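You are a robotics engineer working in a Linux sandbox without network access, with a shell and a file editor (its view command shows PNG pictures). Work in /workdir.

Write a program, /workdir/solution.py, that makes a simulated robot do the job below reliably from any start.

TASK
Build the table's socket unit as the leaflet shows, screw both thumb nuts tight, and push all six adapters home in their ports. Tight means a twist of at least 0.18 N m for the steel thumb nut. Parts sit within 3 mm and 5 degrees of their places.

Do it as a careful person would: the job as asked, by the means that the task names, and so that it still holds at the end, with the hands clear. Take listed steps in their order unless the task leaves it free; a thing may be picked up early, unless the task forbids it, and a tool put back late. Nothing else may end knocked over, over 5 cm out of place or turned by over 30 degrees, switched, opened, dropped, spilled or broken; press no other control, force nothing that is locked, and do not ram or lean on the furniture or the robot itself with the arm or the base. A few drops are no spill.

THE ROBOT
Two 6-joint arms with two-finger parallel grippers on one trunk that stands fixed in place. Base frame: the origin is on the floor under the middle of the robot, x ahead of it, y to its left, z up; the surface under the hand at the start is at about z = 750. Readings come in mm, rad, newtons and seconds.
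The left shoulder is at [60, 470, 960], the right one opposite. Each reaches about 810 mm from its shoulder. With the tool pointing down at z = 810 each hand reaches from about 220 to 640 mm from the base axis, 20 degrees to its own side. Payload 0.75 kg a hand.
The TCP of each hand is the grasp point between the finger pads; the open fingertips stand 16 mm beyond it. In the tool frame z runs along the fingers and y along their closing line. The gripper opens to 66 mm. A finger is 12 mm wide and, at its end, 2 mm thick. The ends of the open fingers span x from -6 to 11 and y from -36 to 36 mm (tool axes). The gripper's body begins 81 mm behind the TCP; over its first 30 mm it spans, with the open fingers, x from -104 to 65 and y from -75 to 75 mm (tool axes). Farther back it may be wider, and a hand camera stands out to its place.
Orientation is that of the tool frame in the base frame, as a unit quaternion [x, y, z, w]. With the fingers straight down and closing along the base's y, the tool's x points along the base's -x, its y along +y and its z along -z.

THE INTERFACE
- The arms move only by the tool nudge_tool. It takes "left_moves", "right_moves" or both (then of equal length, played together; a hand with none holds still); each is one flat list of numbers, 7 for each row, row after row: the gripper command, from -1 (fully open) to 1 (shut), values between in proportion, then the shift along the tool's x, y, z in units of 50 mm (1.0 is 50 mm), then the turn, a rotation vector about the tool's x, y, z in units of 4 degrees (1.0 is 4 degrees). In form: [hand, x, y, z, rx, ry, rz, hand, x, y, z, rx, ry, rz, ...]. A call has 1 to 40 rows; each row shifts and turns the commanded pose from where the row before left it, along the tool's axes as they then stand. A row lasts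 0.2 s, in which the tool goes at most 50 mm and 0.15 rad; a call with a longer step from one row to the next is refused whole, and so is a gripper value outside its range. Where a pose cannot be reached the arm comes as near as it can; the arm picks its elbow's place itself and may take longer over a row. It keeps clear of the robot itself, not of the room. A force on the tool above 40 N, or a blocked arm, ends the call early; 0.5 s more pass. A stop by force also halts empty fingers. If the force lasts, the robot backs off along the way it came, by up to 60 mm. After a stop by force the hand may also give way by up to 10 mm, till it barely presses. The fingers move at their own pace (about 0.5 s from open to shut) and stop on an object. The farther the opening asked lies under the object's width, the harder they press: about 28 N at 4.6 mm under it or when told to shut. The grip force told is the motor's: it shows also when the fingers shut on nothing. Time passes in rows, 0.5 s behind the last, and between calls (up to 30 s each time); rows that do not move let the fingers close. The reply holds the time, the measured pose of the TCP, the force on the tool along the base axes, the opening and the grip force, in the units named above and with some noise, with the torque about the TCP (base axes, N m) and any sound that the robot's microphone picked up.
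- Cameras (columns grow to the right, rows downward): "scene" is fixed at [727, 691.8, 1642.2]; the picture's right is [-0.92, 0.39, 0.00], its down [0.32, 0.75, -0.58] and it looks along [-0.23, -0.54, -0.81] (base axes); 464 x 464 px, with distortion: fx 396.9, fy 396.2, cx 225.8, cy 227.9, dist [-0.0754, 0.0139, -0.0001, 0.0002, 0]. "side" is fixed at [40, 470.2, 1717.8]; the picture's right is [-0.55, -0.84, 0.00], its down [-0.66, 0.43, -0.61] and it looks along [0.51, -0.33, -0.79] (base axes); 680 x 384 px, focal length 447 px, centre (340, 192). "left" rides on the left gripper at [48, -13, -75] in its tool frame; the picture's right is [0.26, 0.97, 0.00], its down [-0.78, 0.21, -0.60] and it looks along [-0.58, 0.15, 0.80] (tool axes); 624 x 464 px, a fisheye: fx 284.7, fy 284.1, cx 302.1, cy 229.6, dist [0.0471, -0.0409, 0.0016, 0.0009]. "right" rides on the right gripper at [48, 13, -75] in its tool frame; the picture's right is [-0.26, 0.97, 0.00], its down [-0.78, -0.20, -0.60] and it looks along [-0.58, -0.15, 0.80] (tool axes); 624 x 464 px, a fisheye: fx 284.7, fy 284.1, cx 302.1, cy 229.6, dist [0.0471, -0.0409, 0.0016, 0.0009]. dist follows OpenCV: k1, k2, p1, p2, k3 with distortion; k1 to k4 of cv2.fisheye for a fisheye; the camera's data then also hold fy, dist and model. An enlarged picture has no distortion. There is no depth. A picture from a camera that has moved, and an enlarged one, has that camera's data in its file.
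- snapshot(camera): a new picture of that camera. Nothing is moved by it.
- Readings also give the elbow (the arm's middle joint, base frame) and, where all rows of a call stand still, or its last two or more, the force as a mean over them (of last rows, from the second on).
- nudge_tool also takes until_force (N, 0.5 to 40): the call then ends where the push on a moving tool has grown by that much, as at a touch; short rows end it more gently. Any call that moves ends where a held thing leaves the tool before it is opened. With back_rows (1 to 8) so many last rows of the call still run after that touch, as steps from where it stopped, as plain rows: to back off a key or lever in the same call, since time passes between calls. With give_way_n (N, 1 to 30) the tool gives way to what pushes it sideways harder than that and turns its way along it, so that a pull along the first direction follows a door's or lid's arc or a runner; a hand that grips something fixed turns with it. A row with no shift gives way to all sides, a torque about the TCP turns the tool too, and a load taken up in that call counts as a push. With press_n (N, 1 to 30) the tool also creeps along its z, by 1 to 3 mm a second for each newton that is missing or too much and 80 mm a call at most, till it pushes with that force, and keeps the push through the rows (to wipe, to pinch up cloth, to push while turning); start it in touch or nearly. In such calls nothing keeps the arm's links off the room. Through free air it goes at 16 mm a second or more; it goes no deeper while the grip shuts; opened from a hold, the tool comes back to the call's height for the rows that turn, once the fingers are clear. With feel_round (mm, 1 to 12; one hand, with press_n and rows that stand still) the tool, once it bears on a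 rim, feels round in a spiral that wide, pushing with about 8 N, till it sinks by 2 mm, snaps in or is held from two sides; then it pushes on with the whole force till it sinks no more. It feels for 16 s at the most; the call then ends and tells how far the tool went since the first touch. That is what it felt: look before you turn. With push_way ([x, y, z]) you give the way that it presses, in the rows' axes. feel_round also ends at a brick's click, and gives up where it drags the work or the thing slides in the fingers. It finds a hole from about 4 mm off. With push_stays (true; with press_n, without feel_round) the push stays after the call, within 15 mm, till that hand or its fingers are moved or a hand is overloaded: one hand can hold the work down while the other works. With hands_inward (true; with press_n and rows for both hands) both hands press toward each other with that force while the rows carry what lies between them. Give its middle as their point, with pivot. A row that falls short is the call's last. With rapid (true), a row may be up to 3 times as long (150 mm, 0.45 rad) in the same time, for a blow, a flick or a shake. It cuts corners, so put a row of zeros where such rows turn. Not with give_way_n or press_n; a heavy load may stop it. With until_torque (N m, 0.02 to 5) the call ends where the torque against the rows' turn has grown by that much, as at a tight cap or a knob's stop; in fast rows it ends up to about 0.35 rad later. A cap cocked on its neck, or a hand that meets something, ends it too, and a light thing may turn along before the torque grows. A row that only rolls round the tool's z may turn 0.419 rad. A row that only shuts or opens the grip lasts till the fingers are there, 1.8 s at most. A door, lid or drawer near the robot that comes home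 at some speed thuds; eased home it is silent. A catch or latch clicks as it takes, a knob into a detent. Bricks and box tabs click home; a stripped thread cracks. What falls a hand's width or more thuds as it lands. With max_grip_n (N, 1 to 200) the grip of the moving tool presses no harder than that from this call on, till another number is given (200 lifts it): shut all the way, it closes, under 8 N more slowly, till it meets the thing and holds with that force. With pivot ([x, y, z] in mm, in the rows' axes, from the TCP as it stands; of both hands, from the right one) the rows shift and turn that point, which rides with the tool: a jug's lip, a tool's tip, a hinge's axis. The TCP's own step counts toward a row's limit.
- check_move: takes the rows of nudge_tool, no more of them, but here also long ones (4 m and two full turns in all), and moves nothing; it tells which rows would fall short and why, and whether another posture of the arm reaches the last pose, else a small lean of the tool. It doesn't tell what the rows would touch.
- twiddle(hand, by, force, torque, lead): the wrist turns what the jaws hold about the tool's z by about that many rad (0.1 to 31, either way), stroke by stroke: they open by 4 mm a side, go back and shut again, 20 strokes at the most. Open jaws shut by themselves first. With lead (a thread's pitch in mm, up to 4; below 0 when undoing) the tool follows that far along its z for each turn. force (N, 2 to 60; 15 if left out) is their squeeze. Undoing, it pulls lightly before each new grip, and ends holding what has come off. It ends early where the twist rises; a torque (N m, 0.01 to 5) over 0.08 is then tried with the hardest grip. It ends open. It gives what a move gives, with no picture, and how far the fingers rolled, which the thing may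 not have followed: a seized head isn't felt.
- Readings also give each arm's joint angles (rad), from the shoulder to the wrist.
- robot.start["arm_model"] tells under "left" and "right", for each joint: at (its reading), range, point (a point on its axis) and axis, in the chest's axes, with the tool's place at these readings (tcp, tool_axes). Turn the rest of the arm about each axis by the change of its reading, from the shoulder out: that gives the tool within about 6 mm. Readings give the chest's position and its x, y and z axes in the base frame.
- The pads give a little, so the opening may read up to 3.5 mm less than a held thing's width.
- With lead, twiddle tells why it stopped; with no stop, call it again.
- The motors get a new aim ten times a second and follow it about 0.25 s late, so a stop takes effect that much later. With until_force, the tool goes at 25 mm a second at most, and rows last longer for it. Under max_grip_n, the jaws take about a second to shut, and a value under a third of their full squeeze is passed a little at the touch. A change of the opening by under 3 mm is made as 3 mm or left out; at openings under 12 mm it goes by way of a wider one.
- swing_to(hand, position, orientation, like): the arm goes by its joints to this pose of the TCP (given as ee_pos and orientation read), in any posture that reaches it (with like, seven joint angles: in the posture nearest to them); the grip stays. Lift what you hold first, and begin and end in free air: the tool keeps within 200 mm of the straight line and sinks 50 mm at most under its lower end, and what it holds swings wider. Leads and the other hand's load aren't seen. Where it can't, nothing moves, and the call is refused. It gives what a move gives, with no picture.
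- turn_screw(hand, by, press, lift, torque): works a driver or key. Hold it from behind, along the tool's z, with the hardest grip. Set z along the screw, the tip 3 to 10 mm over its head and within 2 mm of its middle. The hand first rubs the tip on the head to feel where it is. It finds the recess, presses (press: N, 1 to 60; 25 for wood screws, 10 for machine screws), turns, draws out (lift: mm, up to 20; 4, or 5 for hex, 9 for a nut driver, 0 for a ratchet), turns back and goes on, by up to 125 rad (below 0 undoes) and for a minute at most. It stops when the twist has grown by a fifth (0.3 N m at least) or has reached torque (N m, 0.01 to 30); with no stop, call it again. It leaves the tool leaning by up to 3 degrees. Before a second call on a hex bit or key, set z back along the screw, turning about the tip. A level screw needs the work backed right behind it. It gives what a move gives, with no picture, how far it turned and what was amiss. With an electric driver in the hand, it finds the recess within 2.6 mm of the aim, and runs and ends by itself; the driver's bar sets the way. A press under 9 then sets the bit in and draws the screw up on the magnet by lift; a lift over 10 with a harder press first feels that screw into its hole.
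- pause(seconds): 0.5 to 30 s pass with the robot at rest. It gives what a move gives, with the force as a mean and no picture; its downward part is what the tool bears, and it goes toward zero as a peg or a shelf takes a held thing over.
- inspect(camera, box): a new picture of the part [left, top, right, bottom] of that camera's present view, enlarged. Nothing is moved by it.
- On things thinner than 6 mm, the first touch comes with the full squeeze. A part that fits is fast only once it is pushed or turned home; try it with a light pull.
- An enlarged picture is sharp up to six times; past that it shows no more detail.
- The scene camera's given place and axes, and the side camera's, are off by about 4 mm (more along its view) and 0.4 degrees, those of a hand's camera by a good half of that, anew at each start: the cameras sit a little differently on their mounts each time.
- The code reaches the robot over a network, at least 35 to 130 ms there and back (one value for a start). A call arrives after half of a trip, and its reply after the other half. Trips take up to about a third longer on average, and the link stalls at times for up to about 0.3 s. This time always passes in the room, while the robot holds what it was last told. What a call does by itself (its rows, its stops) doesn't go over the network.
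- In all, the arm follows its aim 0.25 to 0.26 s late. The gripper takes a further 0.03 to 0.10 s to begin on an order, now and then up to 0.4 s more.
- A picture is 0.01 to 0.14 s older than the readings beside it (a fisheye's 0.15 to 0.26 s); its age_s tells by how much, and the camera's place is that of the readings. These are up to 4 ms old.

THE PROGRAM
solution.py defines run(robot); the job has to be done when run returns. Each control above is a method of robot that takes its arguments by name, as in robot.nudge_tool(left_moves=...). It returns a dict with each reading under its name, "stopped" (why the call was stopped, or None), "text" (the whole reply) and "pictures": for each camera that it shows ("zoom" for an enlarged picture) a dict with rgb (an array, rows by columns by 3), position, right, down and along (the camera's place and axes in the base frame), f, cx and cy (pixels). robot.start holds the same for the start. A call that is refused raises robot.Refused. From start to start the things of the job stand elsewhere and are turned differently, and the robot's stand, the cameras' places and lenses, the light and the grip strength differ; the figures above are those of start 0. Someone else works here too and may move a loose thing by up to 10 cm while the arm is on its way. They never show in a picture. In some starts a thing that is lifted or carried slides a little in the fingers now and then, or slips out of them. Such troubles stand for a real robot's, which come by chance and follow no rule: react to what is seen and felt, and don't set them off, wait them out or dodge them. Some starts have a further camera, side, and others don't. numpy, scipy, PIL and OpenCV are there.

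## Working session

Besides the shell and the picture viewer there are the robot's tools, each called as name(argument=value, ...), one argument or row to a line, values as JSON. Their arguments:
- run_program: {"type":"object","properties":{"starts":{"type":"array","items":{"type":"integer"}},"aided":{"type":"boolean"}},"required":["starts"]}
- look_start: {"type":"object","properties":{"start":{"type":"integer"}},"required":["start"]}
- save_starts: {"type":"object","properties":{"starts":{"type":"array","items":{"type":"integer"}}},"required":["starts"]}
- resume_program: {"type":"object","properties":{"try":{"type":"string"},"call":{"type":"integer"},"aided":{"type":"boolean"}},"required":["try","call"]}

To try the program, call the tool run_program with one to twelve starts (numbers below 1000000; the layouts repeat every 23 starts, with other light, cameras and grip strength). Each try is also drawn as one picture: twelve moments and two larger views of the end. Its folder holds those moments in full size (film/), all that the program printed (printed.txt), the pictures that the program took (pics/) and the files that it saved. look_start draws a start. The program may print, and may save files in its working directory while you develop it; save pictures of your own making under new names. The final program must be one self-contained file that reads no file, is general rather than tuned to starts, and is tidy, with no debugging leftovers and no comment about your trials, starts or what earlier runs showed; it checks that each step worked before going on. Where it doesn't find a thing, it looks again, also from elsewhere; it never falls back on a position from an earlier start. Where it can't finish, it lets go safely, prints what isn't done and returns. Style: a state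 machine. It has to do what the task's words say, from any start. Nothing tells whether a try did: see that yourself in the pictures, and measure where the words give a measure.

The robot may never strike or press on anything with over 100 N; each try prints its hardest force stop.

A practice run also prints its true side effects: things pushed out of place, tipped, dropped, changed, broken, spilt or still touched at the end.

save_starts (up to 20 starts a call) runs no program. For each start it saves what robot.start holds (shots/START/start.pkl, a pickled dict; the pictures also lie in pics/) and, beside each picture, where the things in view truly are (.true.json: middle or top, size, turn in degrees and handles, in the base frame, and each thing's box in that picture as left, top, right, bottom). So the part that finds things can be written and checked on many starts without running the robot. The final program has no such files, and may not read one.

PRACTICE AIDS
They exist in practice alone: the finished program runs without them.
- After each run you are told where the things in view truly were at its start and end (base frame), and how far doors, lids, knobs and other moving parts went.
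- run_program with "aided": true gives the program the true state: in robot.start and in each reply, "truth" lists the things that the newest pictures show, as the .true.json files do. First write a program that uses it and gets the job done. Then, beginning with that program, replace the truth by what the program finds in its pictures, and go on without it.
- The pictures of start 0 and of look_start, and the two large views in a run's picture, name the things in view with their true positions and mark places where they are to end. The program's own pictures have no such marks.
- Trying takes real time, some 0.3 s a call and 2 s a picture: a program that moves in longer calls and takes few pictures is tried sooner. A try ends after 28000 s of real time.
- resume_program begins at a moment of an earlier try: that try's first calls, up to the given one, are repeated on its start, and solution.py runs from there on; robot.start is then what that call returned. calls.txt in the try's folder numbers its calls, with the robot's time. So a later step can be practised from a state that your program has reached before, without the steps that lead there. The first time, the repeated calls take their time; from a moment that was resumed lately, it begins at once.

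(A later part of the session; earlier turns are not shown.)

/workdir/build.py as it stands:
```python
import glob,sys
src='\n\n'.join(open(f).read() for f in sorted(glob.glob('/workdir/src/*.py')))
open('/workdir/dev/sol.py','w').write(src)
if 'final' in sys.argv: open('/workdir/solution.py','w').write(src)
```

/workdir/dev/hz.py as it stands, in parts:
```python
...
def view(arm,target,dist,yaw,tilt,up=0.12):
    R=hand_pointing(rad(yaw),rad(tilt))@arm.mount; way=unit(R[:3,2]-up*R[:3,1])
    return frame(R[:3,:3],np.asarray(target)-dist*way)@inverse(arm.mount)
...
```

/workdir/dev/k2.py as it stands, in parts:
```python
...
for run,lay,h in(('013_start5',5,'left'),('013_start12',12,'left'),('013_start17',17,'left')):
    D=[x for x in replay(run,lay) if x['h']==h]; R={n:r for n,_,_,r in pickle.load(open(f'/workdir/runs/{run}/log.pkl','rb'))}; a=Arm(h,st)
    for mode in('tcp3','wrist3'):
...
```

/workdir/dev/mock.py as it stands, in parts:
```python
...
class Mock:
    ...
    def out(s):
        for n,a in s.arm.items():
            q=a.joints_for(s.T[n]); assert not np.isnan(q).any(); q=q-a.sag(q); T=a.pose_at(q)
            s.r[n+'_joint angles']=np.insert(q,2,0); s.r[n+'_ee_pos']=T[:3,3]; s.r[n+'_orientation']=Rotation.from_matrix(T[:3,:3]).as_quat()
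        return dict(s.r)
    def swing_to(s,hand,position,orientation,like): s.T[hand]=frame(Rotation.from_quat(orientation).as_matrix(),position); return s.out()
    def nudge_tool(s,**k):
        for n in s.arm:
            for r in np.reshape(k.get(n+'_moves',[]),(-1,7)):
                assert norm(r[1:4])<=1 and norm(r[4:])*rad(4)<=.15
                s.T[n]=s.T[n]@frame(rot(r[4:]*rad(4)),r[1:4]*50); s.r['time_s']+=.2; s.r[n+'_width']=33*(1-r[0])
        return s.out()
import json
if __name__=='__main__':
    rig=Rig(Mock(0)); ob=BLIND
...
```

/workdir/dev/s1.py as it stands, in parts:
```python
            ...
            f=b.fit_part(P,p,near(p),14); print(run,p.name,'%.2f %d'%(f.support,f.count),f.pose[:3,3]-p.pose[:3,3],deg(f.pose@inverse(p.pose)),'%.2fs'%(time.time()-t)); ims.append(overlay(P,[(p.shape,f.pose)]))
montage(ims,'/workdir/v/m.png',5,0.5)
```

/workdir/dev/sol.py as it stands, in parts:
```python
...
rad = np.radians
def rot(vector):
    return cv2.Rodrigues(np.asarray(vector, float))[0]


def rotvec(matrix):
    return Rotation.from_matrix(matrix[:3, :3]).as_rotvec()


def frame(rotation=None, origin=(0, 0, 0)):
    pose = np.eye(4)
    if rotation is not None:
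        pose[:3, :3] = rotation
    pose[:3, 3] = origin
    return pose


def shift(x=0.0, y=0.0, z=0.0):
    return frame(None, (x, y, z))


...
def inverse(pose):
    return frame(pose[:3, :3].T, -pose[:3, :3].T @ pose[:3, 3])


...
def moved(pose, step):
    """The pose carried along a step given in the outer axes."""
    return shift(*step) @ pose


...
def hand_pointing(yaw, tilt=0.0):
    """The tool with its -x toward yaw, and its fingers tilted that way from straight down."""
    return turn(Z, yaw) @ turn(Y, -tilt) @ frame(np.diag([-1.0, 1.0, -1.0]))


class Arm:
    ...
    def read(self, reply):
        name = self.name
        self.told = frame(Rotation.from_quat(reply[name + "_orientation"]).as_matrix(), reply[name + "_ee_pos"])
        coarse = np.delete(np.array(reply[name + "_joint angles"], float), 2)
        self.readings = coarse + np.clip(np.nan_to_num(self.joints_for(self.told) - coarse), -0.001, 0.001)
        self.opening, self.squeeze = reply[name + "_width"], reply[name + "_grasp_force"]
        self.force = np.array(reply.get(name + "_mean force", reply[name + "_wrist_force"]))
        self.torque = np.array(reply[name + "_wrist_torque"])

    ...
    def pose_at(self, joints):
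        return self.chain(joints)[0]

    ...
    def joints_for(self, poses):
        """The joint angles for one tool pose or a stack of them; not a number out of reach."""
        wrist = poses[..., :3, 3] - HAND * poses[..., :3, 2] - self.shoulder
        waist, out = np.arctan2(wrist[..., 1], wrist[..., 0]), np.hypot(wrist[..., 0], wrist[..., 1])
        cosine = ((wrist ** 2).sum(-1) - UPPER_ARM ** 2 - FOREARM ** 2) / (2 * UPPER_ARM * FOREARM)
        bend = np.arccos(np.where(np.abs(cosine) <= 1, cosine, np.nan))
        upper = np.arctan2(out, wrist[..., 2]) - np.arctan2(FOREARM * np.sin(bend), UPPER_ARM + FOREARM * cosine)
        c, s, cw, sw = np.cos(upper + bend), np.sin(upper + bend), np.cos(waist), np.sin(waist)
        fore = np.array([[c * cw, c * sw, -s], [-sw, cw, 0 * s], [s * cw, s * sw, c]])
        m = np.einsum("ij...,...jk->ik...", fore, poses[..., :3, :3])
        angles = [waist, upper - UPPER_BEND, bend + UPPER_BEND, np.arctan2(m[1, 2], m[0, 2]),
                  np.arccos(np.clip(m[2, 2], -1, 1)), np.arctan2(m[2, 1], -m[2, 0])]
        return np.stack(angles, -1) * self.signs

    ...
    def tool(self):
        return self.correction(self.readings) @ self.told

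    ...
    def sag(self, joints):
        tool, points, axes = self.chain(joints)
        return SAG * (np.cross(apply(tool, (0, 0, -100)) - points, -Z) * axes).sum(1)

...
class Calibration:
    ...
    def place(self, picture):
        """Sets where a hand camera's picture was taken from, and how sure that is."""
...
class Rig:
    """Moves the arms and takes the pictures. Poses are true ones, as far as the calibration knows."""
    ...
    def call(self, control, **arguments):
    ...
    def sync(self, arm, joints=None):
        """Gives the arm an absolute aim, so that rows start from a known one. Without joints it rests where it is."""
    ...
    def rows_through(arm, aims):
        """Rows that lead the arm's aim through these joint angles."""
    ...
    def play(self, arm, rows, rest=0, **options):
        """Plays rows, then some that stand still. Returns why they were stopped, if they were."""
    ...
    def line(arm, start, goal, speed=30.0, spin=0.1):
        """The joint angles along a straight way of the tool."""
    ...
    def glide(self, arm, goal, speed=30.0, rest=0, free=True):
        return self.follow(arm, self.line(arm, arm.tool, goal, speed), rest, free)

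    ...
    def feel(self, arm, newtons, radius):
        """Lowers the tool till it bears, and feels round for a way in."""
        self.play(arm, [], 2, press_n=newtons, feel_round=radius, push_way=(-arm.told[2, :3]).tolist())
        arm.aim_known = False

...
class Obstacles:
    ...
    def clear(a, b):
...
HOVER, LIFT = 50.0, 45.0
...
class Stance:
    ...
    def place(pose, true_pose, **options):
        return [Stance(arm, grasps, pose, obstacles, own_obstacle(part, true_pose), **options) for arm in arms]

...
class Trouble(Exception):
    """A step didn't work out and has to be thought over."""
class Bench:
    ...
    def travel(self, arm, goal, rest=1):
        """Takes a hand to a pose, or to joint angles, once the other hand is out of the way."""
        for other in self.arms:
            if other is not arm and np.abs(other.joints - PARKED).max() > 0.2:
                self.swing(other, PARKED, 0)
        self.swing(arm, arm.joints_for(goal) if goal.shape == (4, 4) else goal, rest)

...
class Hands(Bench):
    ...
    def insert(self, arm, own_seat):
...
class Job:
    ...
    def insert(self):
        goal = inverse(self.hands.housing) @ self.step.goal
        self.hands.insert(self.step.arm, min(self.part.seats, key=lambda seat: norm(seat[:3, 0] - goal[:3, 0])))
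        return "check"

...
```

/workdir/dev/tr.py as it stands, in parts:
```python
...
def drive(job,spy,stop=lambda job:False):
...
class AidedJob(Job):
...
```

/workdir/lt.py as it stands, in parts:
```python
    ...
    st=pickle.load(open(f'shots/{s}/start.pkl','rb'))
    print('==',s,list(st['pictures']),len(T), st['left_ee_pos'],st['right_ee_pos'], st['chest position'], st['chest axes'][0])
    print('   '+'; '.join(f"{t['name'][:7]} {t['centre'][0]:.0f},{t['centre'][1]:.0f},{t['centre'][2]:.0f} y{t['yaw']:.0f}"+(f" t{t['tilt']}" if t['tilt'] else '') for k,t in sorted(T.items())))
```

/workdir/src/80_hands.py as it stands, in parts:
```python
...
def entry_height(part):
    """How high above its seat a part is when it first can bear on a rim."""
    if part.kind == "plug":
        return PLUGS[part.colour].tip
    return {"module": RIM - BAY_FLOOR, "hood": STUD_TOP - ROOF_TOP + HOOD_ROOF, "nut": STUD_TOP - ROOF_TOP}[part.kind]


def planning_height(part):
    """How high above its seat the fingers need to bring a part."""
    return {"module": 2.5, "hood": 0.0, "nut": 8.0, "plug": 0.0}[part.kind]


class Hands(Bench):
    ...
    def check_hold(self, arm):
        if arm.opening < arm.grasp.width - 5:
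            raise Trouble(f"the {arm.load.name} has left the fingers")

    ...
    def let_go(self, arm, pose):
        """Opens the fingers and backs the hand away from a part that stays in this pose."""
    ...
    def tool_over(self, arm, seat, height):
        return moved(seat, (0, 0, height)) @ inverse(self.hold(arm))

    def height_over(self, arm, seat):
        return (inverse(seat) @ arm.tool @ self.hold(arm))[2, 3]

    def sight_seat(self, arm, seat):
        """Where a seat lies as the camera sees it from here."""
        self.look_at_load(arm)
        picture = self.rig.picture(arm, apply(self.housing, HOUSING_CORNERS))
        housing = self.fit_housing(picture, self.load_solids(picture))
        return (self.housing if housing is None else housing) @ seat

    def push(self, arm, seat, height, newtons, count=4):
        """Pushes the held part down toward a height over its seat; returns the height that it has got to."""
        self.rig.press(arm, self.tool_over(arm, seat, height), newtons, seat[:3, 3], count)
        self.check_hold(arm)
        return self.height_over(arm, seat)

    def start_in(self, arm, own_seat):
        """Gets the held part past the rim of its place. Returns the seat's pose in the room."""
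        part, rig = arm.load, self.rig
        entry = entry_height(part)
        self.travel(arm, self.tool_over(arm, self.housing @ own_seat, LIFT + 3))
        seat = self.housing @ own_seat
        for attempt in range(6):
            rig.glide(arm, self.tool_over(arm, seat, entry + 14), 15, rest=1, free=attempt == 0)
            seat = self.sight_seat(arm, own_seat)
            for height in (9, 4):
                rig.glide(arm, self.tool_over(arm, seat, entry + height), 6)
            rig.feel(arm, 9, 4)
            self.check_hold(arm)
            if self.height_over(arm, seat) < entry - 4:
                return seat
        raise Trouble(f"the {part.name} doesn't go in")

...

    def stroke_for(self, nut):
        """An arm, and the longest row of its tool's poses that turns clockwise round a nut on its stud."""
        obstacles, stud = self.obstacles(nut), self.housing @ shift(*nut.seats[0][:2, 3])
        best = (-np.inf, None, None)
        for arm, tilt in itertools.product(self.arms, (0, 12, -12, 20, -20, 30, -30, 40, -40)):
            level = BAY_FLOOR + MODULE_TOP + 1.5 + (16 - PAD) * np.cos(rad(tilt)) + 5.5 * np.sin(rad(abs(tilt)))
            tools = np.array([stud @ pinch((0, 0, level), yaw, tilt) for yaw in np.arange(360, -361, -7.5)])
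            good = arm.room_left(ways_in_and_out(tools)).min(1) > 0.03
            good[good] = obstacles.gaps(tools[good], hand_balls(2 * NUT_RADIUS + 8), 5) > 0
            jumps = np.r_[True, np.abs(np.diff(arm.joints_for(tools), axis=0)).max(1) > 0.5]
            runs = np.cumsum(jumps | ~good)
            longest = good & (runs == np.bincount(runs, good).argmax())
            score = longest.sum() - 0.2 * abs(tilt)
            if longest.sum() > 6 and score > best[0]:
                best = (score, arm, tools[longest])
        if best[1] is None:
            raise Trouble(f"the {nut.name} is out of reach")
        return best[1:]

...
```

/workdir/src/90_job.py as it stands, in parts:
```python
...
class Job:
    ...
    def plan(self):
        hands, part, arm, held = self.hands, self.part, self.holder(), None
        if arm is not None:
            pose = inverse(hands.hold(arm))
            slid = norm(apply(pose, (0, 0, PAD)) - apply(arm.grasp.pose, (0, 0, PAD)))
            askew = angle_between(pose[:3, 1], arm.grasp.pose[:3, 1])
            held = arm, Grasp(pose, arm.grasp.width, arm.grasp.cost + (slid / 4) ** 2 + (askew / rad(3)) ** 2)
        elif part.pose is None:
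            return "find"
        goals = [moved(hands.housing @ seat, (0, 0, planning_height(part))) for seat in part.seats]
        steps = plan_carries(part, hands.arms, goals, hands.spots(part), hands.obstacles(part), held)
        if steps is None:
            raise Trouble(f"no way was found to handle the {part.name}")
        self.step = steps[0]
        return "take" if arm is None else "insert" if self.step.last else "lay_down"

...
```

```bash
cd /workdir && cat > dev/fr.py <<'E'
from hz import *
from mock import Mock
def moves(run):
    L=pickle.load(open(f'/workdir/runs/{run}/log.pkl','rb')); rig=Rig(Mock(0)); out=[]; aim={'left':None,'right':None}; prev={}; touch={'left':0,'right':0}
    for n,name,kw,r in L:
        if 'left_ee_pos' not in r: continue
        for a in rig.arms:
            h=a.name; q0=a.readings.copy(); a.read(r); A0=aim[h]
            if name=='swing_to' and kw['hand']==h: aim[h]=frame(Rotation.from_quat(kw['orientation']).as_matrix(),kw['position']); kind='sync'; rows=np.zeros((1,7)); trail=[aim[h]]
            elif name=='nudge_tool' and h+'_moves' in kw:
                rows=np.reshape(kw[h+'_moves'],(-1,7)); kind='move'
                if r['stopped'] or 'press_n' in kw or 'out of reach' in r['text'] or aim[h] is None: aim[h]=None; touch[h]=3; continue
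                trail=[]
                for w in rows: aim[h]=aim[h]@frame(rot(w[4:]*rad(4)),w[1:4]*50); trail.append(aim[h])
                rest=sum(1 for w in rows if not w[1:].any())
                if rest==2: touch[h]=3
                if rest==len(rows): kind='rest'
            else: continue
            touch[h]-=1
            if touch[h]>=0 or A0 is None: continue
            out.append(dict(n=n,arm=h,kind=kind,a0=a.joints_for(A0),a=a.joints_for(aim[h]),q0=q0,q=a.readings.copy(),sag=a.sag(a.readings),rows=len(rows),trail=a.joints_for(np.array(trail)),F=np.array(r[h+'_wrist_force']),shut=a.squeeze>5,t=r['time_s']))
    return out
if __name__=='__main__':
    runs=['021_start17','021_start5','021_start0','021_start7']
    im=np.full((4*260,6*300,3),255,np.uint8)
    for i,run in enumerate(runs):
        M=moves(run)
        for j in range(6):
            ox,oy=j*300+150,i*260+130; sc=[20,5,10,15,15,15][j]
            cv2.line(im,(ox-145,oy),(ox+145,oy),(200,200,200)); cv2.line(im,(ox,oy-125),(ox,oy+125),(200,200,200))
            for k in range(-20,21,5):
                if abs(k*sc)<128 and k: cv2.putText(im,str(k),(ox-145,oy-k*sc),0,.35,(0,0,0))
            for m in M:
                d=(m['q']-m['q0'])[j]*1000; e=(m['a']-m['q']-m['sag'])[j]*1000
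                if m['kind']!='move' or np.abs(m['q']-m['q0']).max()>0.3: continue
                x=np.sign(d)*np.log1p(abs(d))*25
                if abs(e*sc)<128: cv2.circle(im,(int(ox+x),int(oy-e*sc)),2,(255,0,0) if m['arm']=='left' else (0,0,255),-1)
    cv2.imwrite('/workdir/v/m.png',im)
E
cd dev && python3 fr.py
```

```text
(no output)
```

View /workdir/v/m.png

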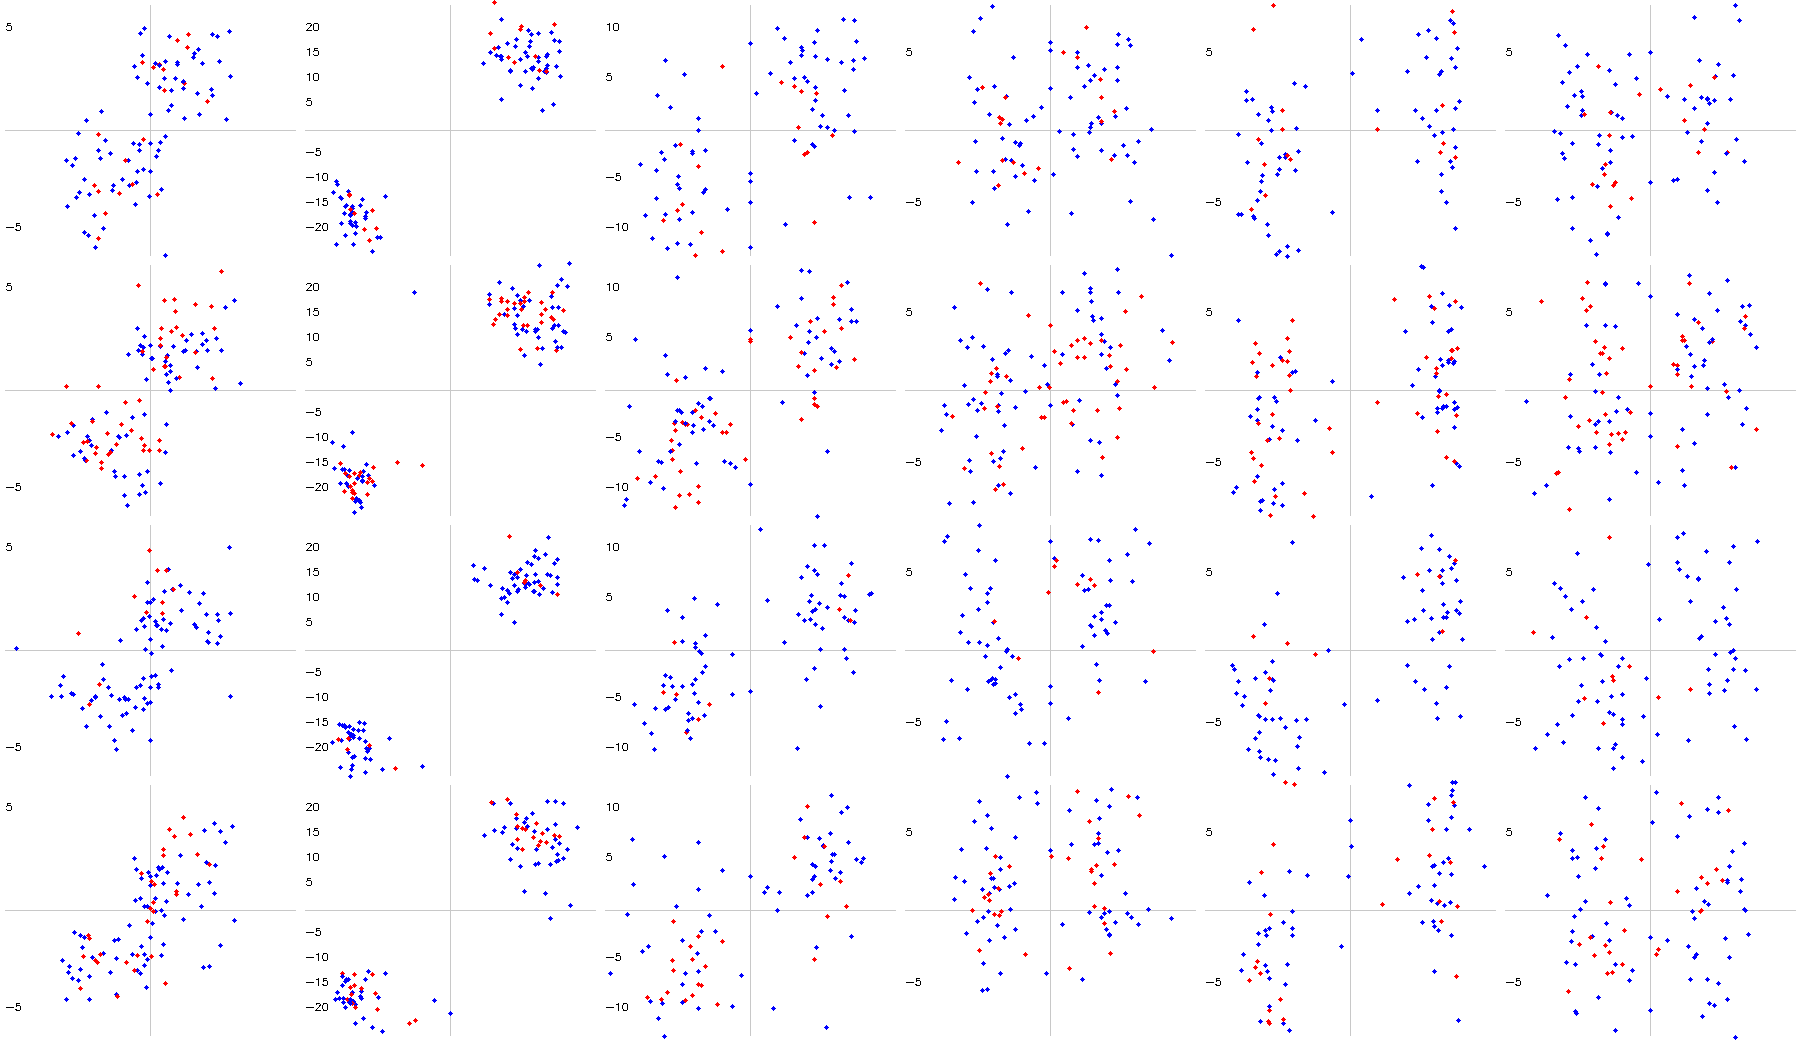

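```bash
cd /workdir/dev && cat > fr2.py <<'E'
from fr import *
M=moves('021_start7'); np.set_printoptions(precision=1)
k=0
for m in M:
    if m['arm']=='left' and 110<m['t']<262:
        print(m['n'],m['kind'][0],m['rows'],'da',(m['a']-m['a0'])*1000 if np.abs(m['a']-m['a0']).max()<.2 else 'big','dq',(m['q']-m['q0'])*1000 if np.abs(m['a']-m['a0']).max()<.2 else '','e',(m['a']-m['q']-m['sag'])*1000)
E
python3 fr2.py | sed 's/  */ /g;s/\[ /[/g'
```

```text
50 m 4 da [-24.4 -63.8 38.8 -11.3 30.1 -0.3] dq [-20.9 -42. 25. -16. 28. 4.1] e [-3.4 -19. 11.4 7.3 1.6 -4.6]
51 m 5 da [-31.4 -67.6 28.3 -25.1 50. 14.6] dq [-32.3 -71.9 36. -17. 46.3 3.8] e [-2.5 -15.1 3.8 -0.8 5.3 6.2]
53 m 12 da big dq e [4.5 -13.4 8.3 -8.2 3.8 7.4]
55 m 3 da [-36. 85.8 7.4 -12.8 -75.8 -18.4] dq [-27. 60. 12. -21. -69. -3.] e [-4.5 12.5 3.3 -0. -3. -8.1]
56 m 4 da [-9.1 26.5 12.3 -7.1 -42.9 1.3] dq [-10.3 29.9 6.4 -5.3 -37.2 0. ] e [-3.3 9.2 9. -1.8 -8.7 -6.7]
57 m 3 da [-3.6 11.2 8. -4.7 -22.9 1.7] dq [-2.8 10.1 12.6 -8.6 -27.8 -1. ] e [-4.2 10.2 4.4 2.1 -3.7 -4. ]
58 r 1 da [0. 0. 0. 0. 0. 0.] dq [-2.5 0. 0. 2.1 -3.5 -2.4] e [-1.7 10.2 4.4 0.1 -0.2 -1.6]
59 m 4 da [-2.3 -60.8 -16.1 11.8 42.5 -18.2] dq [-2.5 -33. -7.2 12.7 42. -19.4] e [-1.5 -17.6 -4.3 -0.8 0.3 -0.4]
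60 m 4 da [5.9 -61.7 -17.3 13.8 75.7 -25.3] dq [3.6 -65. -13.8 9.1 67.5 -19. ] e [0.8 -14.2 -7.5 3.8 8.5 -6.8]
62 m 32 da big dq e [1.5 16.9 -2.8 4.2 -1.8 -0.7]
63 m 5 da [-0.3 21.3 36.8 3.3 -37.6 -16.1] dq [0. 21.5 28.4 8.8 -37.9 -20.8] e [1.2 16.7 5.5 -1.3 -1.5 4. ]
66 m 3 da [-17.6 -37.2 42.3 40.9 -40.3 -27.9] dq [-15.1 0. 38. 32. -34.5 -21.9] e [-1.3 -20.6 9.8 7.5 -7.4 -2.1]
67 m 2 da [6.4 1.6 6.5 4.7 -13.4 -3.9] dq [2.4 -0.9 9. 6.1 -13.2 -4. ] e [2.7 -18.1 7.3 6.1 -7.6 -2. ]
74 m 3 da [0.2 36.7 5.4 2.3 -10.4 -6.3] dq [-1.3 5. 11. 9.6 -12. -17.1] e [-0.8 15.9 4.5 -0.1 -4.9 3.5]
80 m 4 da [-11.1 -66. 32.5 -6.9 23.9 -0.8] dq [-9. -43.2 19. -4. 27.7 5. ] e [-2.4 -22.7 14.3 1.6 -0.8 -0.5]
81 m 5 da [-13.5 -61.4 9.7 -5.9 54.8 7.4] dq [-14. -64.8 17.6 -3. 50.6 2. ] e [-1.9 -19.5 6.4 -1.3 3.5 4.9]
83 m 7 da big dq e [0.5 -16.2 6.7 5.7 -2.4 -1.8]
85 m 3 da [22. 108.1 -55.4 18.6 -27.4 -15.8] dq [19.1 79. -38. 24.8 -28.4 -21. ] e [3.4 13.3 -10.8 -0.5 -1.4 3.4]
86 m 4 da [13.2 30. -7.4 8.8 -26.8 -3.7] dq [12.3 31.4 -12. 10. -23.6 -5. ] e [4.3 12.2 -6.3 -1.7 -4.5 4.7]
87 m 3 da [6.7 13.8 -1.8 3.6 -13.8 -2.9] dq [9.6 13.6 -6. -2.9 -10.3 5. ] e [1.4 12.4 -2.2 4.9 -8. -3.2]
88 r 1 da [0. 0. 0. 0. 0. 0.] dq [-0.1 0. 0. 4.9 -4.1 -10. ] e [1.4 12.4 -2.1 -0.1 -3.9 6.8]
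89 m 4 da [1.1 -61.7 -8.6 -16.5 35.4 23.1] dq [0.5 -33. -1. -13. 21. 26. ] e [2. -16.3 -9.6 -3.5 10.5 3.9]
90 m 4 da [0. -53.7 -14. -25. 58. 42.5] dq [0.3 -56. -14. -27. 60.5 42. ] e [1.7 -14. -9.3 -1.5 8. 4.4]
92 m 14 da big dq e [-2.3 16.3 -4.8 2.7 2.3 2.5]
93 m 5 da [-4.8 20.2 34.8 8.3 -32.1 -17.7] dq [-3.9 19. 25. 5.9 -25.7 -15.3] e [-3.1 17.4 4.9 5.1 -4.1 0. ]
96 m 3 da [-0.6 6.7 5.6 2.8 -10.9 -5.6] dq [-0.5 11. 9. 1.2 -11.3 -4.7] e [-3.2 13.1 1.5 6.7 -3.6 -0.9]
97 m 2 da [0. 4.7 -8.5 3.7 -10.3 -5.1] dq [-1. 3. -0.4 6. -13.1 -1.3] e [-2.2 14.9 -6.6 4.4 -0.8 -4.7]
103 m 4 da [-13.3 -73.3 51.7 3.7 19.5 -11. ] dq [-10. -63. 58. 1.3 4.7 -9. ] e [-4.5 -13.8 -2.6 4.4 11.1 -1.8]
104 m 5 da [-16.2 -85.3 59.3 -4.7 26.6 -4.9] dq [-19.5 -81.8 50. 0.6 35.2 -3. ] e [-1.1 -17.7 6.7 -1. 2.4 -3.6]
106 m 28 da big dq e [0.7 14.9 -4.8 3.4 5.2 -0.7]
108 m 3 da [26.8 68.3 -57.4 15.4 -30.6 -0.3] dq [28. 66.4 -53.1 10.8 -24.1 -1.3] e [-0.5 17.1 -9.1 8. -1.2 0.3]
109 m 4 da [15.3 21.8 11.7 10.2 -27.7 -3.6] dq [12.5 20.7 0.8 14.3 -29.9 -7.5] e [2.2 18.3 1.8 3.9 1. 4.1]
110 m 4 da [8.7 11.3 2.2 2.5 -11.2 1.8] dq [8.5 13.3 2.2 7. -9. 0.1] e [2.4 16.2 1.7 -0.5 -1.3 5.8]
111 r 1 da [0. 0. 0. 0. 0. 0.] dq [1.5 4.2 -3. -3.5 1.5 3.5] e [0.9 12. 4.7 2.9 -2.8 2.3]
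112 m 4 da [0.8 -56.8 -2.8 -6.5 30.1 20.5] dq [0. -21.2 -2. -6.2 28.5 21. ] e [1.7 -23.6 4. 2.7 -1.1 1.8]
113 m 4 da [0. -49. -17.3 -11. 44.9 36.4] dq [-0.9 -54. -7. -7.3 40.7 37. ] e [2.6 -18.5 -6.1 -1. 3.1 1.2]
115 m 18 da big dq e [-4.1 12. 6.1 9.4 -6.8 -3.1]
116 m 4 da [-3.6 19.4 26.2 14.5 -33.4 -27.7] dq [-5.5 13.1 29.2 15.2 -37.9 -27.3] e [-2.2 18.3 3.1 8.7 -2.3 -3.5]
119 m 3 da [-1.5 7.6 6.4 8. -5.3 -10.9] dq [-0.6 4.6 13.3 9.8 -10.2 -16.7] e [-3. 21.3 -3.8 6.9 2.6 2.2]
120 m 3 da [0. 10.2 -4.5 2.6 -4.9 -3.1] dq [-0.2 10.3 1.5 0.5 -4.6 -1.6] e [-2.8 21.2 -9.8 9. 2.3 0.8]
126 m 4 da [-16.7 -91.5 88.1 13.2 0.2 -25.4] dq [-15.3 -71. 84. 8.5 -0.4 -18. ] e [-3. -18.4 4.7 9.7 -2.4 -6.9]
127 m 5 da [-24. -97. 94.5 3.1 20.7 -15.7] dq [-24.1 -98. 94. 5.5 10. -19. ] e [-2.8 -17.8 5.2 7.3 8.3 -3.6]
129 m 16 da big dq e [0.4 -7.8 9.2 -5.5 4.5 7.2]
```

```bash
cd /workdir && cat > solution.py <<'E'
import sys; sys.path.insert(0,'/workdir/dev')
from tr import *
@logged
def run(robot):
    spy=Spy(robot); G['spy']=spy; rig=Rig(spy); a=rig.left; np.set_printoptions(precision=1)
    for b in rig.arms: rig.sync(b)
    travel(rig,rig.right,PARK,BLIND)
    T=shift(480,60,900)@hand_pointing(rad(-45),rad(25)); travel(rig,a,T,BLIND)
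    def show(tag):
        d=a.tool@inverse(G.get('T',a.tool)); print(tag,'dp',a.tool[:3,3]-G.get('T',a.tool)[:3,3],'dr',rotvec(d)*1000,'e',(a.aim_joints-a.readings-a.sag(a.readings))*1000); G['T']=a.tool
    show('start')
    for k in range(8): rig.play(a,[],1); show('rest1')
    for k in range(4): rig.play(a,[],8); show('rest8')
    for k in range(4): rig.call('pause',seconds=0.5); show('pause')
    def swing(j):
        aim=a.pose_at(j); rig.call('swing_to',hand='left',position=aim[:3,3].tolist(),orientation=Rotation.from_matrix(aim[:3,:3]).as_quat().tolist(),like=np.insert(j,2,0).tolist()); a.aim,a.aim_joints=aim,j
    for k in range(5): swing(a.aim_joints); show('swing0')
    d=a.joints_for(moved(a.aim,(0,0,-3)))-a.aim_joints; print('d',d*1000)
    for k in range(12): swing(a.aim_joints+d); show('swing3 %.1f'%rig.reply['time_s'])
    for k in range(12): rig.play(a,rig.rows_through(a,[a.aim_joints+d])); show('nudge3 %.1f'%rig.reply['time_s'])
E
```

```text
(no output)
```

run_program(
  starts=[7],
)

```text
start 7: the program ran to its end; ended at 49 s after 49 calls; force stops 0; side effects: none; picture: runs/022_start7/film.png
truly, at the start (base frame, mm): switch module middle [724.0, 253.0, 772.0], turned -34.0 degrees; mains module middle [420.0, 345.0, 776.0], turned -90.0 degrees; mains module middle [510.0, 255.0, 776.0], turned -90.0 degrees; data module middle [600.0, 360.0, 776.0], turned -90.0 degrees; video module middle [370.0, 68.0, 771.0], turned -85.0 degrees; network module middle [723.0, 390.0, 771.0], turned 54.0 degrees; audio module middle [600.0, 305.0, 776.0], turned -90.0 degrees; socket hood middle [610.0, -1.0, 760.0], turned -91.0 degrees; charger middle [579.0, -183.0, 767.0], turned -178.0 degrees; charger middle [744.0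, -365.0, 761.0], turned -17.0 degrees; memory stick middle [500.0, -255.0, 790.0], turned -90.0 degrees; video receiver middle [555.0, -345.0, 795.0], turned -90.0 degrees; network adapter middle [605.0, -345.0, 788.0], turned -90.0 degrees; audio receiver middle [555.0, -255.0, 786.0], turned -90.0 degrees; steel thumb nut middle [725.0, -273.0, 758.0], turned 92.0 degrees; steel thumb nut middle [420.0, -340.0, 766.0], turned -90.0 degrees
truly, at the end (base frame, mm): switch module middle [724.0, 253.0, 772.0], turned -34.0 degrees; mains module middle [420.0, 345.0, 776.0], turned -90.0 degrees; mains module middle [510.0, 255.0, 776.0], turned -90.0 degrees; data module middle [600.0, 360.0, 776.0], turned -90.0 degrees; video module middle [370.0, 68.0, 771.0], turned -85.0 degrees; network module middle [723.0, 390.0, 771.0], turned 54.0 degrees; audio module middle [600.0, 305.0, 776.0], turned -90.0 degrees; socket hood middle [610.0, -1.0, 760.0], turned -91.0 degrees; charger middle [579.0, -183.0, 767.0], turned -178.0 degrees; charger middle [744.0, -365.0, 761.0], turned -17.0 degrees; memory stick middle [500.0, -255.0, 790.0], turned -90.0 degrees; video receiver middle [555.0, -345.0, 795.0], turned -90.0 degrees; network adapter middle [605.0, -345.0, 788.0], turned -90.0 degrees; audio receiver middle [555.0, -255.0, 786.0], turned -90.0 degrees; steel thumb nut middle [725.0, -273.0, 758.0], turned 92.0 degrees; steel thumb nut middle [420.0, -340.0, 766.0], turned -90.0 degrees
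```

```bash
cd /workdir && sed 's/  */ /g;s/\[ /[/g;s/\. / /g;s/-0 /0 /g' $(ls -d runs/* | tail -1)/log.txt
```

```text
start dp [0 0 0.] dr [0 0 0.] e [0.4 14.2 10.9 -4.3 -8.7 3.4]
rest1 dp [-0.1 0.1 -0.3] dr [0 0 -0.] e [0.4 14.2 10.9 -4.3 -8.7 3.5]
rest1 dp [0 -0.4 -0.3] dr [0.8 1.8 -0.2] e [0.1 13.2 11 -4.4 -9.4 3.6]
rest1 dp [-0.1 0.1 -0.2] dr [0 0 0.] e [0.1 13.5 9.8 -4.4 -8.7 3.6]
rest1 dp [0 0.1 -0.2] dr [0 0 0.] e [0.3 13.5 9.1 -4.5 -7.8 3.8]
rest1 dp [0.1 0.4 -0.2] dr [0 0 0.] e [1 12.2 8.9 -5 -6.7 4.2]
rest1 dp [-0.1 0.1 -0.2] dr [0 0 -0.] e [1 12.2 8.9 -5 -6.7 4.2]
rest1 dp [0 0 -0.3] dr [2.7 1.5 1 ] e [0.5 12.2 9.5 -4.3 -8.7 2.3]
rest1 dp [-0.2 0 -0.1] dr [0 0 -0.] e [0.2 12.2 8.9 -4.3 -8.7 2.2]
rest8 dp [0.2 0.5 -1.3] dr [-0.2 -0.4 -0.8] e [1.3 12.2 4.8 -3.7 -4.7 4.2]
rest8 dp [-0.1 0.2 -0.5] dr [0 0 -0.] e [1.3 12.2 3.9 -3.8 -3.7 4.2]
rest8 dp [-0.4 0.2 -0.6] dr [0 0 -0.] e [1.1 12.1 1.9 -3.6 -1.7 4.2]
rest8 dp [0 0 -0.3] dr [0 0 -0.] e [1.1 10.1 1.8 -2.3 -1.7 4.2]
pause dp [0 0 -0.1] dr [0 0 0.] e [1.1 10.1 1.8 -2.3 -1.7 4.2]
pause dp [-0.3 0 -0.2] dr [0 0 -0.] e [0.7 10.1 1.8 -2.3 -1.7 3.8]
pause dp [0 0 -0.1] dr [3.1 1.3 -0.8] e [0.4 10.1 1.8 -2 -3 3.7]
pause dp [0 0 -0.1] dr [0 0 -0.] e [0.4 10.1 1.8 -2 -2.7 3.7]
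swing0 dp [0 0 -0.1] dr [0 0 0.] e [0.4 10.1 1.8 -2 -2.5 3.7]
swing0 dp [0 0 -0.1] dr [0 0 -0.] e [0.4 10.1 1.8 -2 -2.2 3.7]
swing0 dp [0 0.1 -0.1] dr [0 0 0.] e [0.5 10.1 1.8 -2.1 -1.8 3.9]
swing0 dp [0.1 -0.1 0 ] dr [0 0 0.] e [0.5 10.1 1.8 -2.1 -2.1 3.9]
swing0 dp [0 0 -0.1] dr [0 0 -0.] e [0.5 10.1 1.8 -2.1 -1.9 3.9]
d [0 3.3 4.6 0.1 -8 -0.1]
swing3 30.8 dp [0.4 -0.4 -0.2] dr [-3.9 -3.1 1 ] e [0.6 13.5 3.5 -2.3 -2.7 3 ]
swing3 31.6 dp [0.6 -0.5 -0.3] dr [-3.3 -2.9 -0.1] e [0.8 14.9 8.1 -2.2 -5.6 3.6]
swing3 32.4 dp [0.2 -0.2 -3.1] dr [0 0 0.] e [0.8 15.2 8.7 -2.1 -5 3.6]
swing3 33.2 dp [-0.4 0.2 -3.1] dr [-0.4 0.2 1.8] e [0.4 14.6 8.3 -2 -3.6 1.7]
swing3 34.0 dp [0.2 -0.1 -3.1] dr [0 0 -0.] e [0.5 14.9 9.9 -2.3 -4.5 1.6]
swing3 34.7 dp [-0.7 0.6 -3.4] dr [0 0 0.] e [0.4 16.2 3.5 -2.3 -2.5 1.4]
swing3 35.5 dp [0 0.2 -2 ] dr [0 0 0.] e [0.7 17.6 5.1 -2.5 -3.5 1.4]
swing3 36.3 dp [0.1 -0.1 -3.1] dr [0 0 -0.] e [0.7 17.6 5.7 -2.5 -4.4 1.5]
swing3 37.1 dp [-0.3 0.1 -3 ] dr [0 0 0.] e [0.4 17.3 5.3 -2.4 -3.4 1.1]
swing3 37.9 dp [0.2 0 -2.9] dr [-0.7 -1.8 0.2] e [0.4 17.6 5.9 -1.5 -3.4 1 ]
swing3 38.7 dp [0.2 0 -2.9] dr [0 0 -0.] e [0.7 16 7.5 -1.6 -4.4 2.9]
swing3 39.5 dp [-1 0.9 -3.8] dr [0.7 1.8 -0.2] e [0.9 17.3 3.1 -2.9 -3.3 2.7]
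nudge3 40.3 dp [0.1 -0.4 -2.9] dr [2.6 1.1 0.2] e [0 14.9 7.7 -1.3 -6.6 2.6]
nudge3 41.0 dp [0 0.1 -3.3] dr [-2.6 -1.1 -0.2] e [0.6 13 7.2 -2.8 -3.3 2.5]
nudge3 41.8 dp [0.1 0.1 -2.2] dr [0 0 -0.] e [0.9 14.9 7.9 -3 -4.7 2.4]
nudge3 42.6 dp [-0.5 0.3 -2.7] dr [0 0 0.] e [0.6 14.7 9.5 -2.8 -5.2 2.3]
nudge3 43.4 dp [-0.1 0 -3.1] dr [0 0 -0.] e [0.5 14.9 9 -2.8 -4.9 2.1]
nudge3 44.2 dp [-0.2 0.3 -2.6] dr [-0.7 -1.8 0.2] e [0.3 14.3 9.6 -1.7 -4.1 2 ]
nudge3 44.9 dp [-0.7 0.6 -3.2] dr [0.7 1.8 -0.2] e [0.5 16.6 5.2 -2.8 -3.6 1.9]
nudge3 45.7 dp [-0.4 0.4 -2.6] dr [0 0 0.] e [0.5 16 6.8 -3.1 -4.1 1.9]
nudge3 46.5 dp [-0.2 0.1 -3.3] dr [0 0 -0.] e [0.4 16.2 6.4 -3.1 -3.5 3.7]
nudge3 47.3 dp [-0.1 0.3 -3.3] dr [0 0 -0.] e [0.7 15 7 -3.4 -3 3.6]
nudge3 48.0 dp [-0.4 0.2 -2.1] dr [0 0 -0.] e [0.4 16 8.6 -3.2 -5 3.4]
nudge3 48.8 dp [-0.3 0.6 -3.4] dr [0 0 0.] e [0.8 15.3 8.2 -3.7 -4.9 3.3]
real 21 s
```

```bash
cd /workdir
python3 - <<'E'
s=open('src/80_hands.py').read()
a=s.index('    def start_in('); b=s.index('    def stroke_for(')
s=s[:a]+'''    def sink(self, arm, seat, newtons):
        """Pushes the held part down for as long as it gives way; returns the height that it has got to."""
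        height = self.height_over(arm, seat)
        for _ in range(8):
            before, height = height, self.push(arm, seat, max(height - 3, 0), newtons)
            if before - height < 0.8 or before < 3:
                break
        return height

    def start_in(self, arm, own_seat):
        """Gets the held part past the rim of its place. Returns the seat's pose in the room."""
        part, rig = arm.load, self.rig
        entry = entry_height(part)
        self.travel(arm, self.tool_over(arm, self.housing @ own_seat, LIFT + 3))
        seat = self.housing @ own_seat
        for attempt in range(6):
            rig.glide(arm, self.tool_over(arm, seat, entry + 20), 15, free=attempt == 0)
            rig.glide(arm, self.tool_over(arm, seat, entry + 13), 6, rest=1)
            seat = self.sight_seat(arm, own_seat)
            for height in (9, 6, 3):
                rig.glide(arm, self.tool_over(arm, seat, entry + height), 4)
            rig.glide(arm, self.tool_over(arm, seat, entry - 1), 3, free=False)
            for newtons in (3, 6, 9) if part.kind == "plug" else (3,):
                if self.push(arm, seat, entry - 2, newtons) < entry - 4:
                    return seat
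            rig.feel(arm, 9, 3)
            self.check_hold(arm)
            if self.height_over(arm, seat) < entry - 4:
                return seat
        raise Trouble(f"the {part.name} doesn't go in")

    def insert(self, arm, own_seat):
        part = arm.load
        self.rig.sounds.clear()
        seat = self.start_in(arm, own_seat)
        if part.kind == "plug":
            for newtons in (10, 15, 20, 25, 30):
                if not self.rig.sounds:
                    self.sink(arm, seat, newtons)
        else:
            for _ in range(4):
                if self.sink(arm, seat, 4) < planning_height(part) + 3.5:
                    break
                self.rig.feel(arm, 9, 3)
        seat = self.sight_seat(arm, own_seat)
        self.let_go(arm, moved(seat, (0, 0, max(self.height_over(arm, seat), 0) if part.kind == "nut" else 0)))

'''+s[b:]
open('src/80_hands.py','w').write(s)
s=open('src/90_job.py').read()
s=s.replace("(slid / 4) ** 2 + (askew / rad(3)) ** 2","(slid / 2.5) ** 2 + (askew / rad(1.5)) ** 2")
open('src/90_job.py','w').write(s)
E
python3 build.py; cat > solution.py <<'E'
import sys; sys.path.insert(0,'/workdir/dev')
from tr import *
@logged
def run(robot):
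    spy=Spy(robot); drive(AidedJob(spy),spy)
E
```

```text
(no output)
```

run_program(
  starts=[17,5,0,15],
  aided=true,
)

```text
start 17: the program ran to its end; ended at 1228 s after 701 calls; force stops 0; side effects: none; picture: runs/023_start17/film.png
truly, at the start (base frame, mm): switch module middle [568.0, 416.0, 772.0], turned -99.0 degrees; mains module middle [420.0, 345.0, 776.0], turned -90.0 degrees; mains module middle [401.0, 32.0, 771.0], turned -56.0 degrees; data module middle [600.0, 360.0, 776.0], turned -90.0 degrees; video module middle [378.0, 143.0, 771.0], turned 130.0 degrees; network module middle [691.0, 361.0, 771.0], turned 45.0 degrees; audio module middle [600.0, 305.0, 776.0], turned -90.0 degrees; socket hood middle [621.0, 13.0, 760.0], turned -90.0 degrees; charger middle [711.0, -355.0, 761.0], turned -134.0 degrees; charger middle [372.0, -157.0, 761.0], turned -178.0 degrees; memory stick middle [500.0, -255.0, 790.0], turned -90.0 degrees; video receiver middle [555.0, -345.0, 795.0], turned -90.0 degrees; network adapter middle [605.0, -345.0, 788.0], turned -90.0 degrees; audio receiver middle [555.0, -255.0, 786.0], turned -90.0 degrees; steel thumb nut middle [413.0, -66.0, 758.0], turned 113.0 degrees; steel thumb nut middle [420.0, -340.0, 766.0], turned -90.0 degrees
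truly, at the end (base frame, mm): switch module middle [510.0, 113.0, 780.0], turned 91.0 degrees; mains module middle [511.0, 73.0, 779.0], turned 91.0 degrees; mains module middle [511.0, 24.0, 779.0], turned -89.0 degrees; data module middle [512.0, -15.0, 779.0], turned -89.0 degrees; video module middle [513.0, -47.0, 779.0], turned 91.0 degrees; network module middle [513.0, -77.0, 779.0], turned 91.0 degrees; audio module middle [513.0, -108.0, 779.0], turned -89.0 degrees; socket hood middle [512.0, 3.0, 783.0], turned -89.0 degrees; charger middle [511.0, 73.0, 812.0], turned 91.0 degrees; charger middle [511.0, 24.0, 812.0], turned 91.0 degrees; memory stick middle [512.0, -17.0, 820.0], turned -89.0 degrees; video receiver middle [513.0, -47.0, 820.0], turned -90.0 degrees; network adapter middle [513.0, -77.0, 814.0], turned -89.0 degrees; audio receiver middle [513.0, -108.0, 811.0], turned -89.0 degrees; steel thumb nut middle [510.0, 145.0, 801.0], turned 137.0 degrees; steel thumb nut middle [505.0, -131.0, 806.0], turned 164.0 degrees

start 5: the program ran to its end; ended at 468 s after 276 calls; force stops 0; side effects: none; picture: runs/023_start5/film.png
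truly, at the start (base frame, mm): switch module middle [388.0, 52.0, 772.0], turned 61.0 degrees; mains module middle [420.0, 345.0, 776.0], turned -90.0 degrees; mains module middle [510.0, 255.0, 776.0], turned -90.0 degrees; data module middle [600.0, 360.0, 776.0], turned -90.0 degrees; video module middle [404.0, -40.0, 771.0], turned -166.0 degrees; network module middle [724.0, 264.0, 771.0], turned -38.0 degrees; audio module middle [600.0, 305.0, 776.0], turned -90.0 degrees; socket hood middle [618.0, 0.0, 760.0], turned -89.0 degrees; charger middle [562.0, -176.0, 771.0], turned -179.0 degrees; charger middle [401.0, -145.0, 761.0], turned -161.0 degrees; memory stick middle [505.0, -262.0, 790.0], turned -95.0 degrees; video receiver middle [552.0, -356.0, 795.0], turned -95.0 degrees; network adapter middle [602.0, -360.0, 788.0], turned -95.0 degrees; audio receiver middle [560.0, -266.0, 786.0], turned -95.0 degrees; steel thumb nut middle [392.0, -253.0, 766.0], turned -109.0 degrees; steel thumb nut middle [418.0, -340.0, 766.0], turned -95.0 degrees
truly, at the end (base frame, mm): switch module middle [515.0, 110.0, 780.0], turned 89.0 degrees; mains module middle [515.0, 71.0, 779.0], turned 90.0 degrees; mains module middle [515.0, 22.0, 779.0], turned -90.0 degrees; data module middle [515.0, -18.0, 779.0], turned -91.0 degrees; video module middle [515.0, -49.0, 779.0], turned -90.0 degrees; network module middle [515.0, -79.0, 779.0], turned -90.0 degrees; audio module middle [515.0, -110.0, 779.0], turned -90.0 degrees; socket hood middle [621.0, 30.0, 760.0], turned -89.0 degrees; charger middle [561.0, -176.0, 770.0], turned 179.0 degrees; charger middle [401.0, -145.0, 761.0], turned -161.0 degrees; memory stick middle [505.0, -262.0,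 790.0], turned -95.0 degrees; video receiver middle [552.0, -356.0, 795.0], turned -95.0 degrees; network adapter middle [602.0, -360.0, 788.0], turned -95.0 degrees; audio receiver middle [560.0, -266.0, 786.0], turned -95.0 degrees; steel thumb nut middle [392.0, -253.0, 766.0], turned -109.0 degrees; steel thumb nut middle [418.0, -340.0, 766.0], turned -95.0 degrees

start 0: the program ran to its end; ended at 1453 s after 809 calls; force stops 0; side effects: none; picture: runs/023_start0/film.png
truly, at the start (base frame, mm): switch module middle [385.0, 196.0, 772.0], turned -82.0 degrees; mains module middle [420.0, 395.0, 776.0], turned -90.0 degrees; mains module middle [707.0, 337.0, 771.0], turned 57.0 degrees; data module middle [600.0, 410.0, 776.0], turned -90.0 degrees; video module middle [380.0, 91.0, 771.0], turned -82.0 degrees; network module middle [786.0, 457.0, 771.0], turned 148.0 degrees; audio module middle [600.0, 355.0, 776.0], turned -90.0 degrees; socket hood middle [610.0, 58.0, 760.0], turned -88.0 degrees; charger middle [693.0, -234.0, 761.0], turned -162.0 degrees; charger middle [708.0, -343.0, 761.0], turned 84.0 degrees; memory stick middle [500.0, -205.0, 790.0], turned -90.0 degrees; video receiver middle [555.0, -295.0, 795.0], turned -90.0 degrees; network adapter middle [605.0, -295.0, 788.0], turned -90.0 degrees; audio receiver middle [555.0, -205.0, 786.0], turned -90.0 degrees; steel thumb nut middle [456.0, -369.0, 758.0], turned 175.0 degrees; steel thumb nut middle [420.0, -290.0, 766.0], turned -90.0 degrees
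truly, at the end (base frame, mm): switch module middle [518.0, 160.0, 780.0], turned 91.0 degrees; mains module middle [518.0, 121.0, 779.0], turned 91.0 degrees; mains module middle [519.0, 72.0, 779.0], turned 90.0 degrees; data module middle [519.0, 32.0, 779.0], turned -89.0 degrees; video module middle [520.0, 2.0, 779.0], turned -89.0 degrees; network module middle [520.0, -29.0, 779.0], turned 91.0 degrees; audio module middle [521.0, -60.0, 779.0], turned -89.0 degrees; socket hood middle [519.0, 50.0, 783.0], turned -89.0 degrees; charger middle [518.0, 122.0, 812.0], turned 91.0 degrees; charger middle [519.0, 72.0, 812.0], turned 90.0 degrees; memory stick middle [519.0, 32.0, 815.0], turned -90.0 degrees; video receiver middle [520.0, 5.0, 821.0], turned -90.0 degrees; network adapter middle [513.0, -30.0, 817.0], turned -90.0 degrees; audio receiver middle [512.0, -63.0, 813.0], turned -90.0 degrees; steel thumb nut middle [517.0, 193.0, 801.0], turned -67.0 degrees; steel thumb nut middle [522.0, -92.0, 804.0], turned -60.0 degrees

start 15: the program ran to its end; ended at 2611 s after 1202 calls; force stops 0; side effects: su white plug is still touched; picture: runs/023_start15/film.png
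truly, at the start (base frame, mm): switch module middle [406.0, 22.0, 772.0], turned 122.0 degrees; mains module middle [420.0, 295.0, 776.0], turned -90.0 degrees; mains module middle [727.0, 247.0, 771.0], turned 139.0 degrees; data module middle [600.0, 310.0, 776.0], turned -90.0 degrees; video module middle [559.0, 142.0, 771.0], turned -91.0 degrees; network module middle [510.0, 300.0, 776.0], turned -90.0 degrees; audio module middle [600.0, 255.0, 776.0], turned -90.0 degrees; socket hood middle [607.0, -64.0, 760.0], turned -90.0 degrees; charger middle [420.0, -212.0, 761.0], turned -96.0 degrees; charger middle [374.0, -119.0, 761.0], turned 21.0 degrees; memory stick middle [500.0, -305.0, 790.0], turned -90.0 degrees; video receiver middle [555.0, -395.0, 795.0], turned -90.0 degrees; network adapter middle [605.0, -395.0, 788.0], turned -90.0 degrees; audio receiver middle [555.0, -305.0, 786.0], turned -90.0 degrees; steel thumb nut middle [665.0, -379.0, 758.0], turned 0.0 degrees; steel thumb nut middle [420.0, -390.0, 766.0], turned -90.0 degrees
truly, at the end (base frame, mm): switch module middle [530.0, 60.0, 780.0], turned 86.0 degrees; mains module middle [527.0, 21.0, 779.0], turned 86.0 degrees; mains module middle [524.0, -28.0, 779.0], turned 86.0 degrees; data module middle [521.0, -68.0, 779.0], turned -94.0 degrees; video module middle [519.0, -98.0, 779.0], turned -94.0 degrees; network module middle [517.0, -129.0, 779.0], turned -94.0 degrees; audio module middle [515.0, -160.0, 779.0], turned -94.0 degrees; socket hood middle [522.0, -50.0, 783.0], turned -94.0 degrees; charger middle [362.0, -412.0, 1094.0], turned 84.0 degrees; charger middle [374.0, -119.0, 761.0], turned 21.0 degrees; memory stick middle [500.0, -305.0, 790.0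], turned -90.0 degrees; video receiver middle [554.0, -395.0, 795.0], turned -90.0 degrees; network adapter middle [605.0, -395.0, 788.0], turned -90.0 degrees; audio receiver middle [555.0, -305.0, 786.0], turned -90.0 degrees; steel thumb nut middle [532.0, 92.0, 801.0], turned 8.0 degrees; steel thumb nut middle [513.0, -192.0, 801.0], turned 78.0 degrees
```

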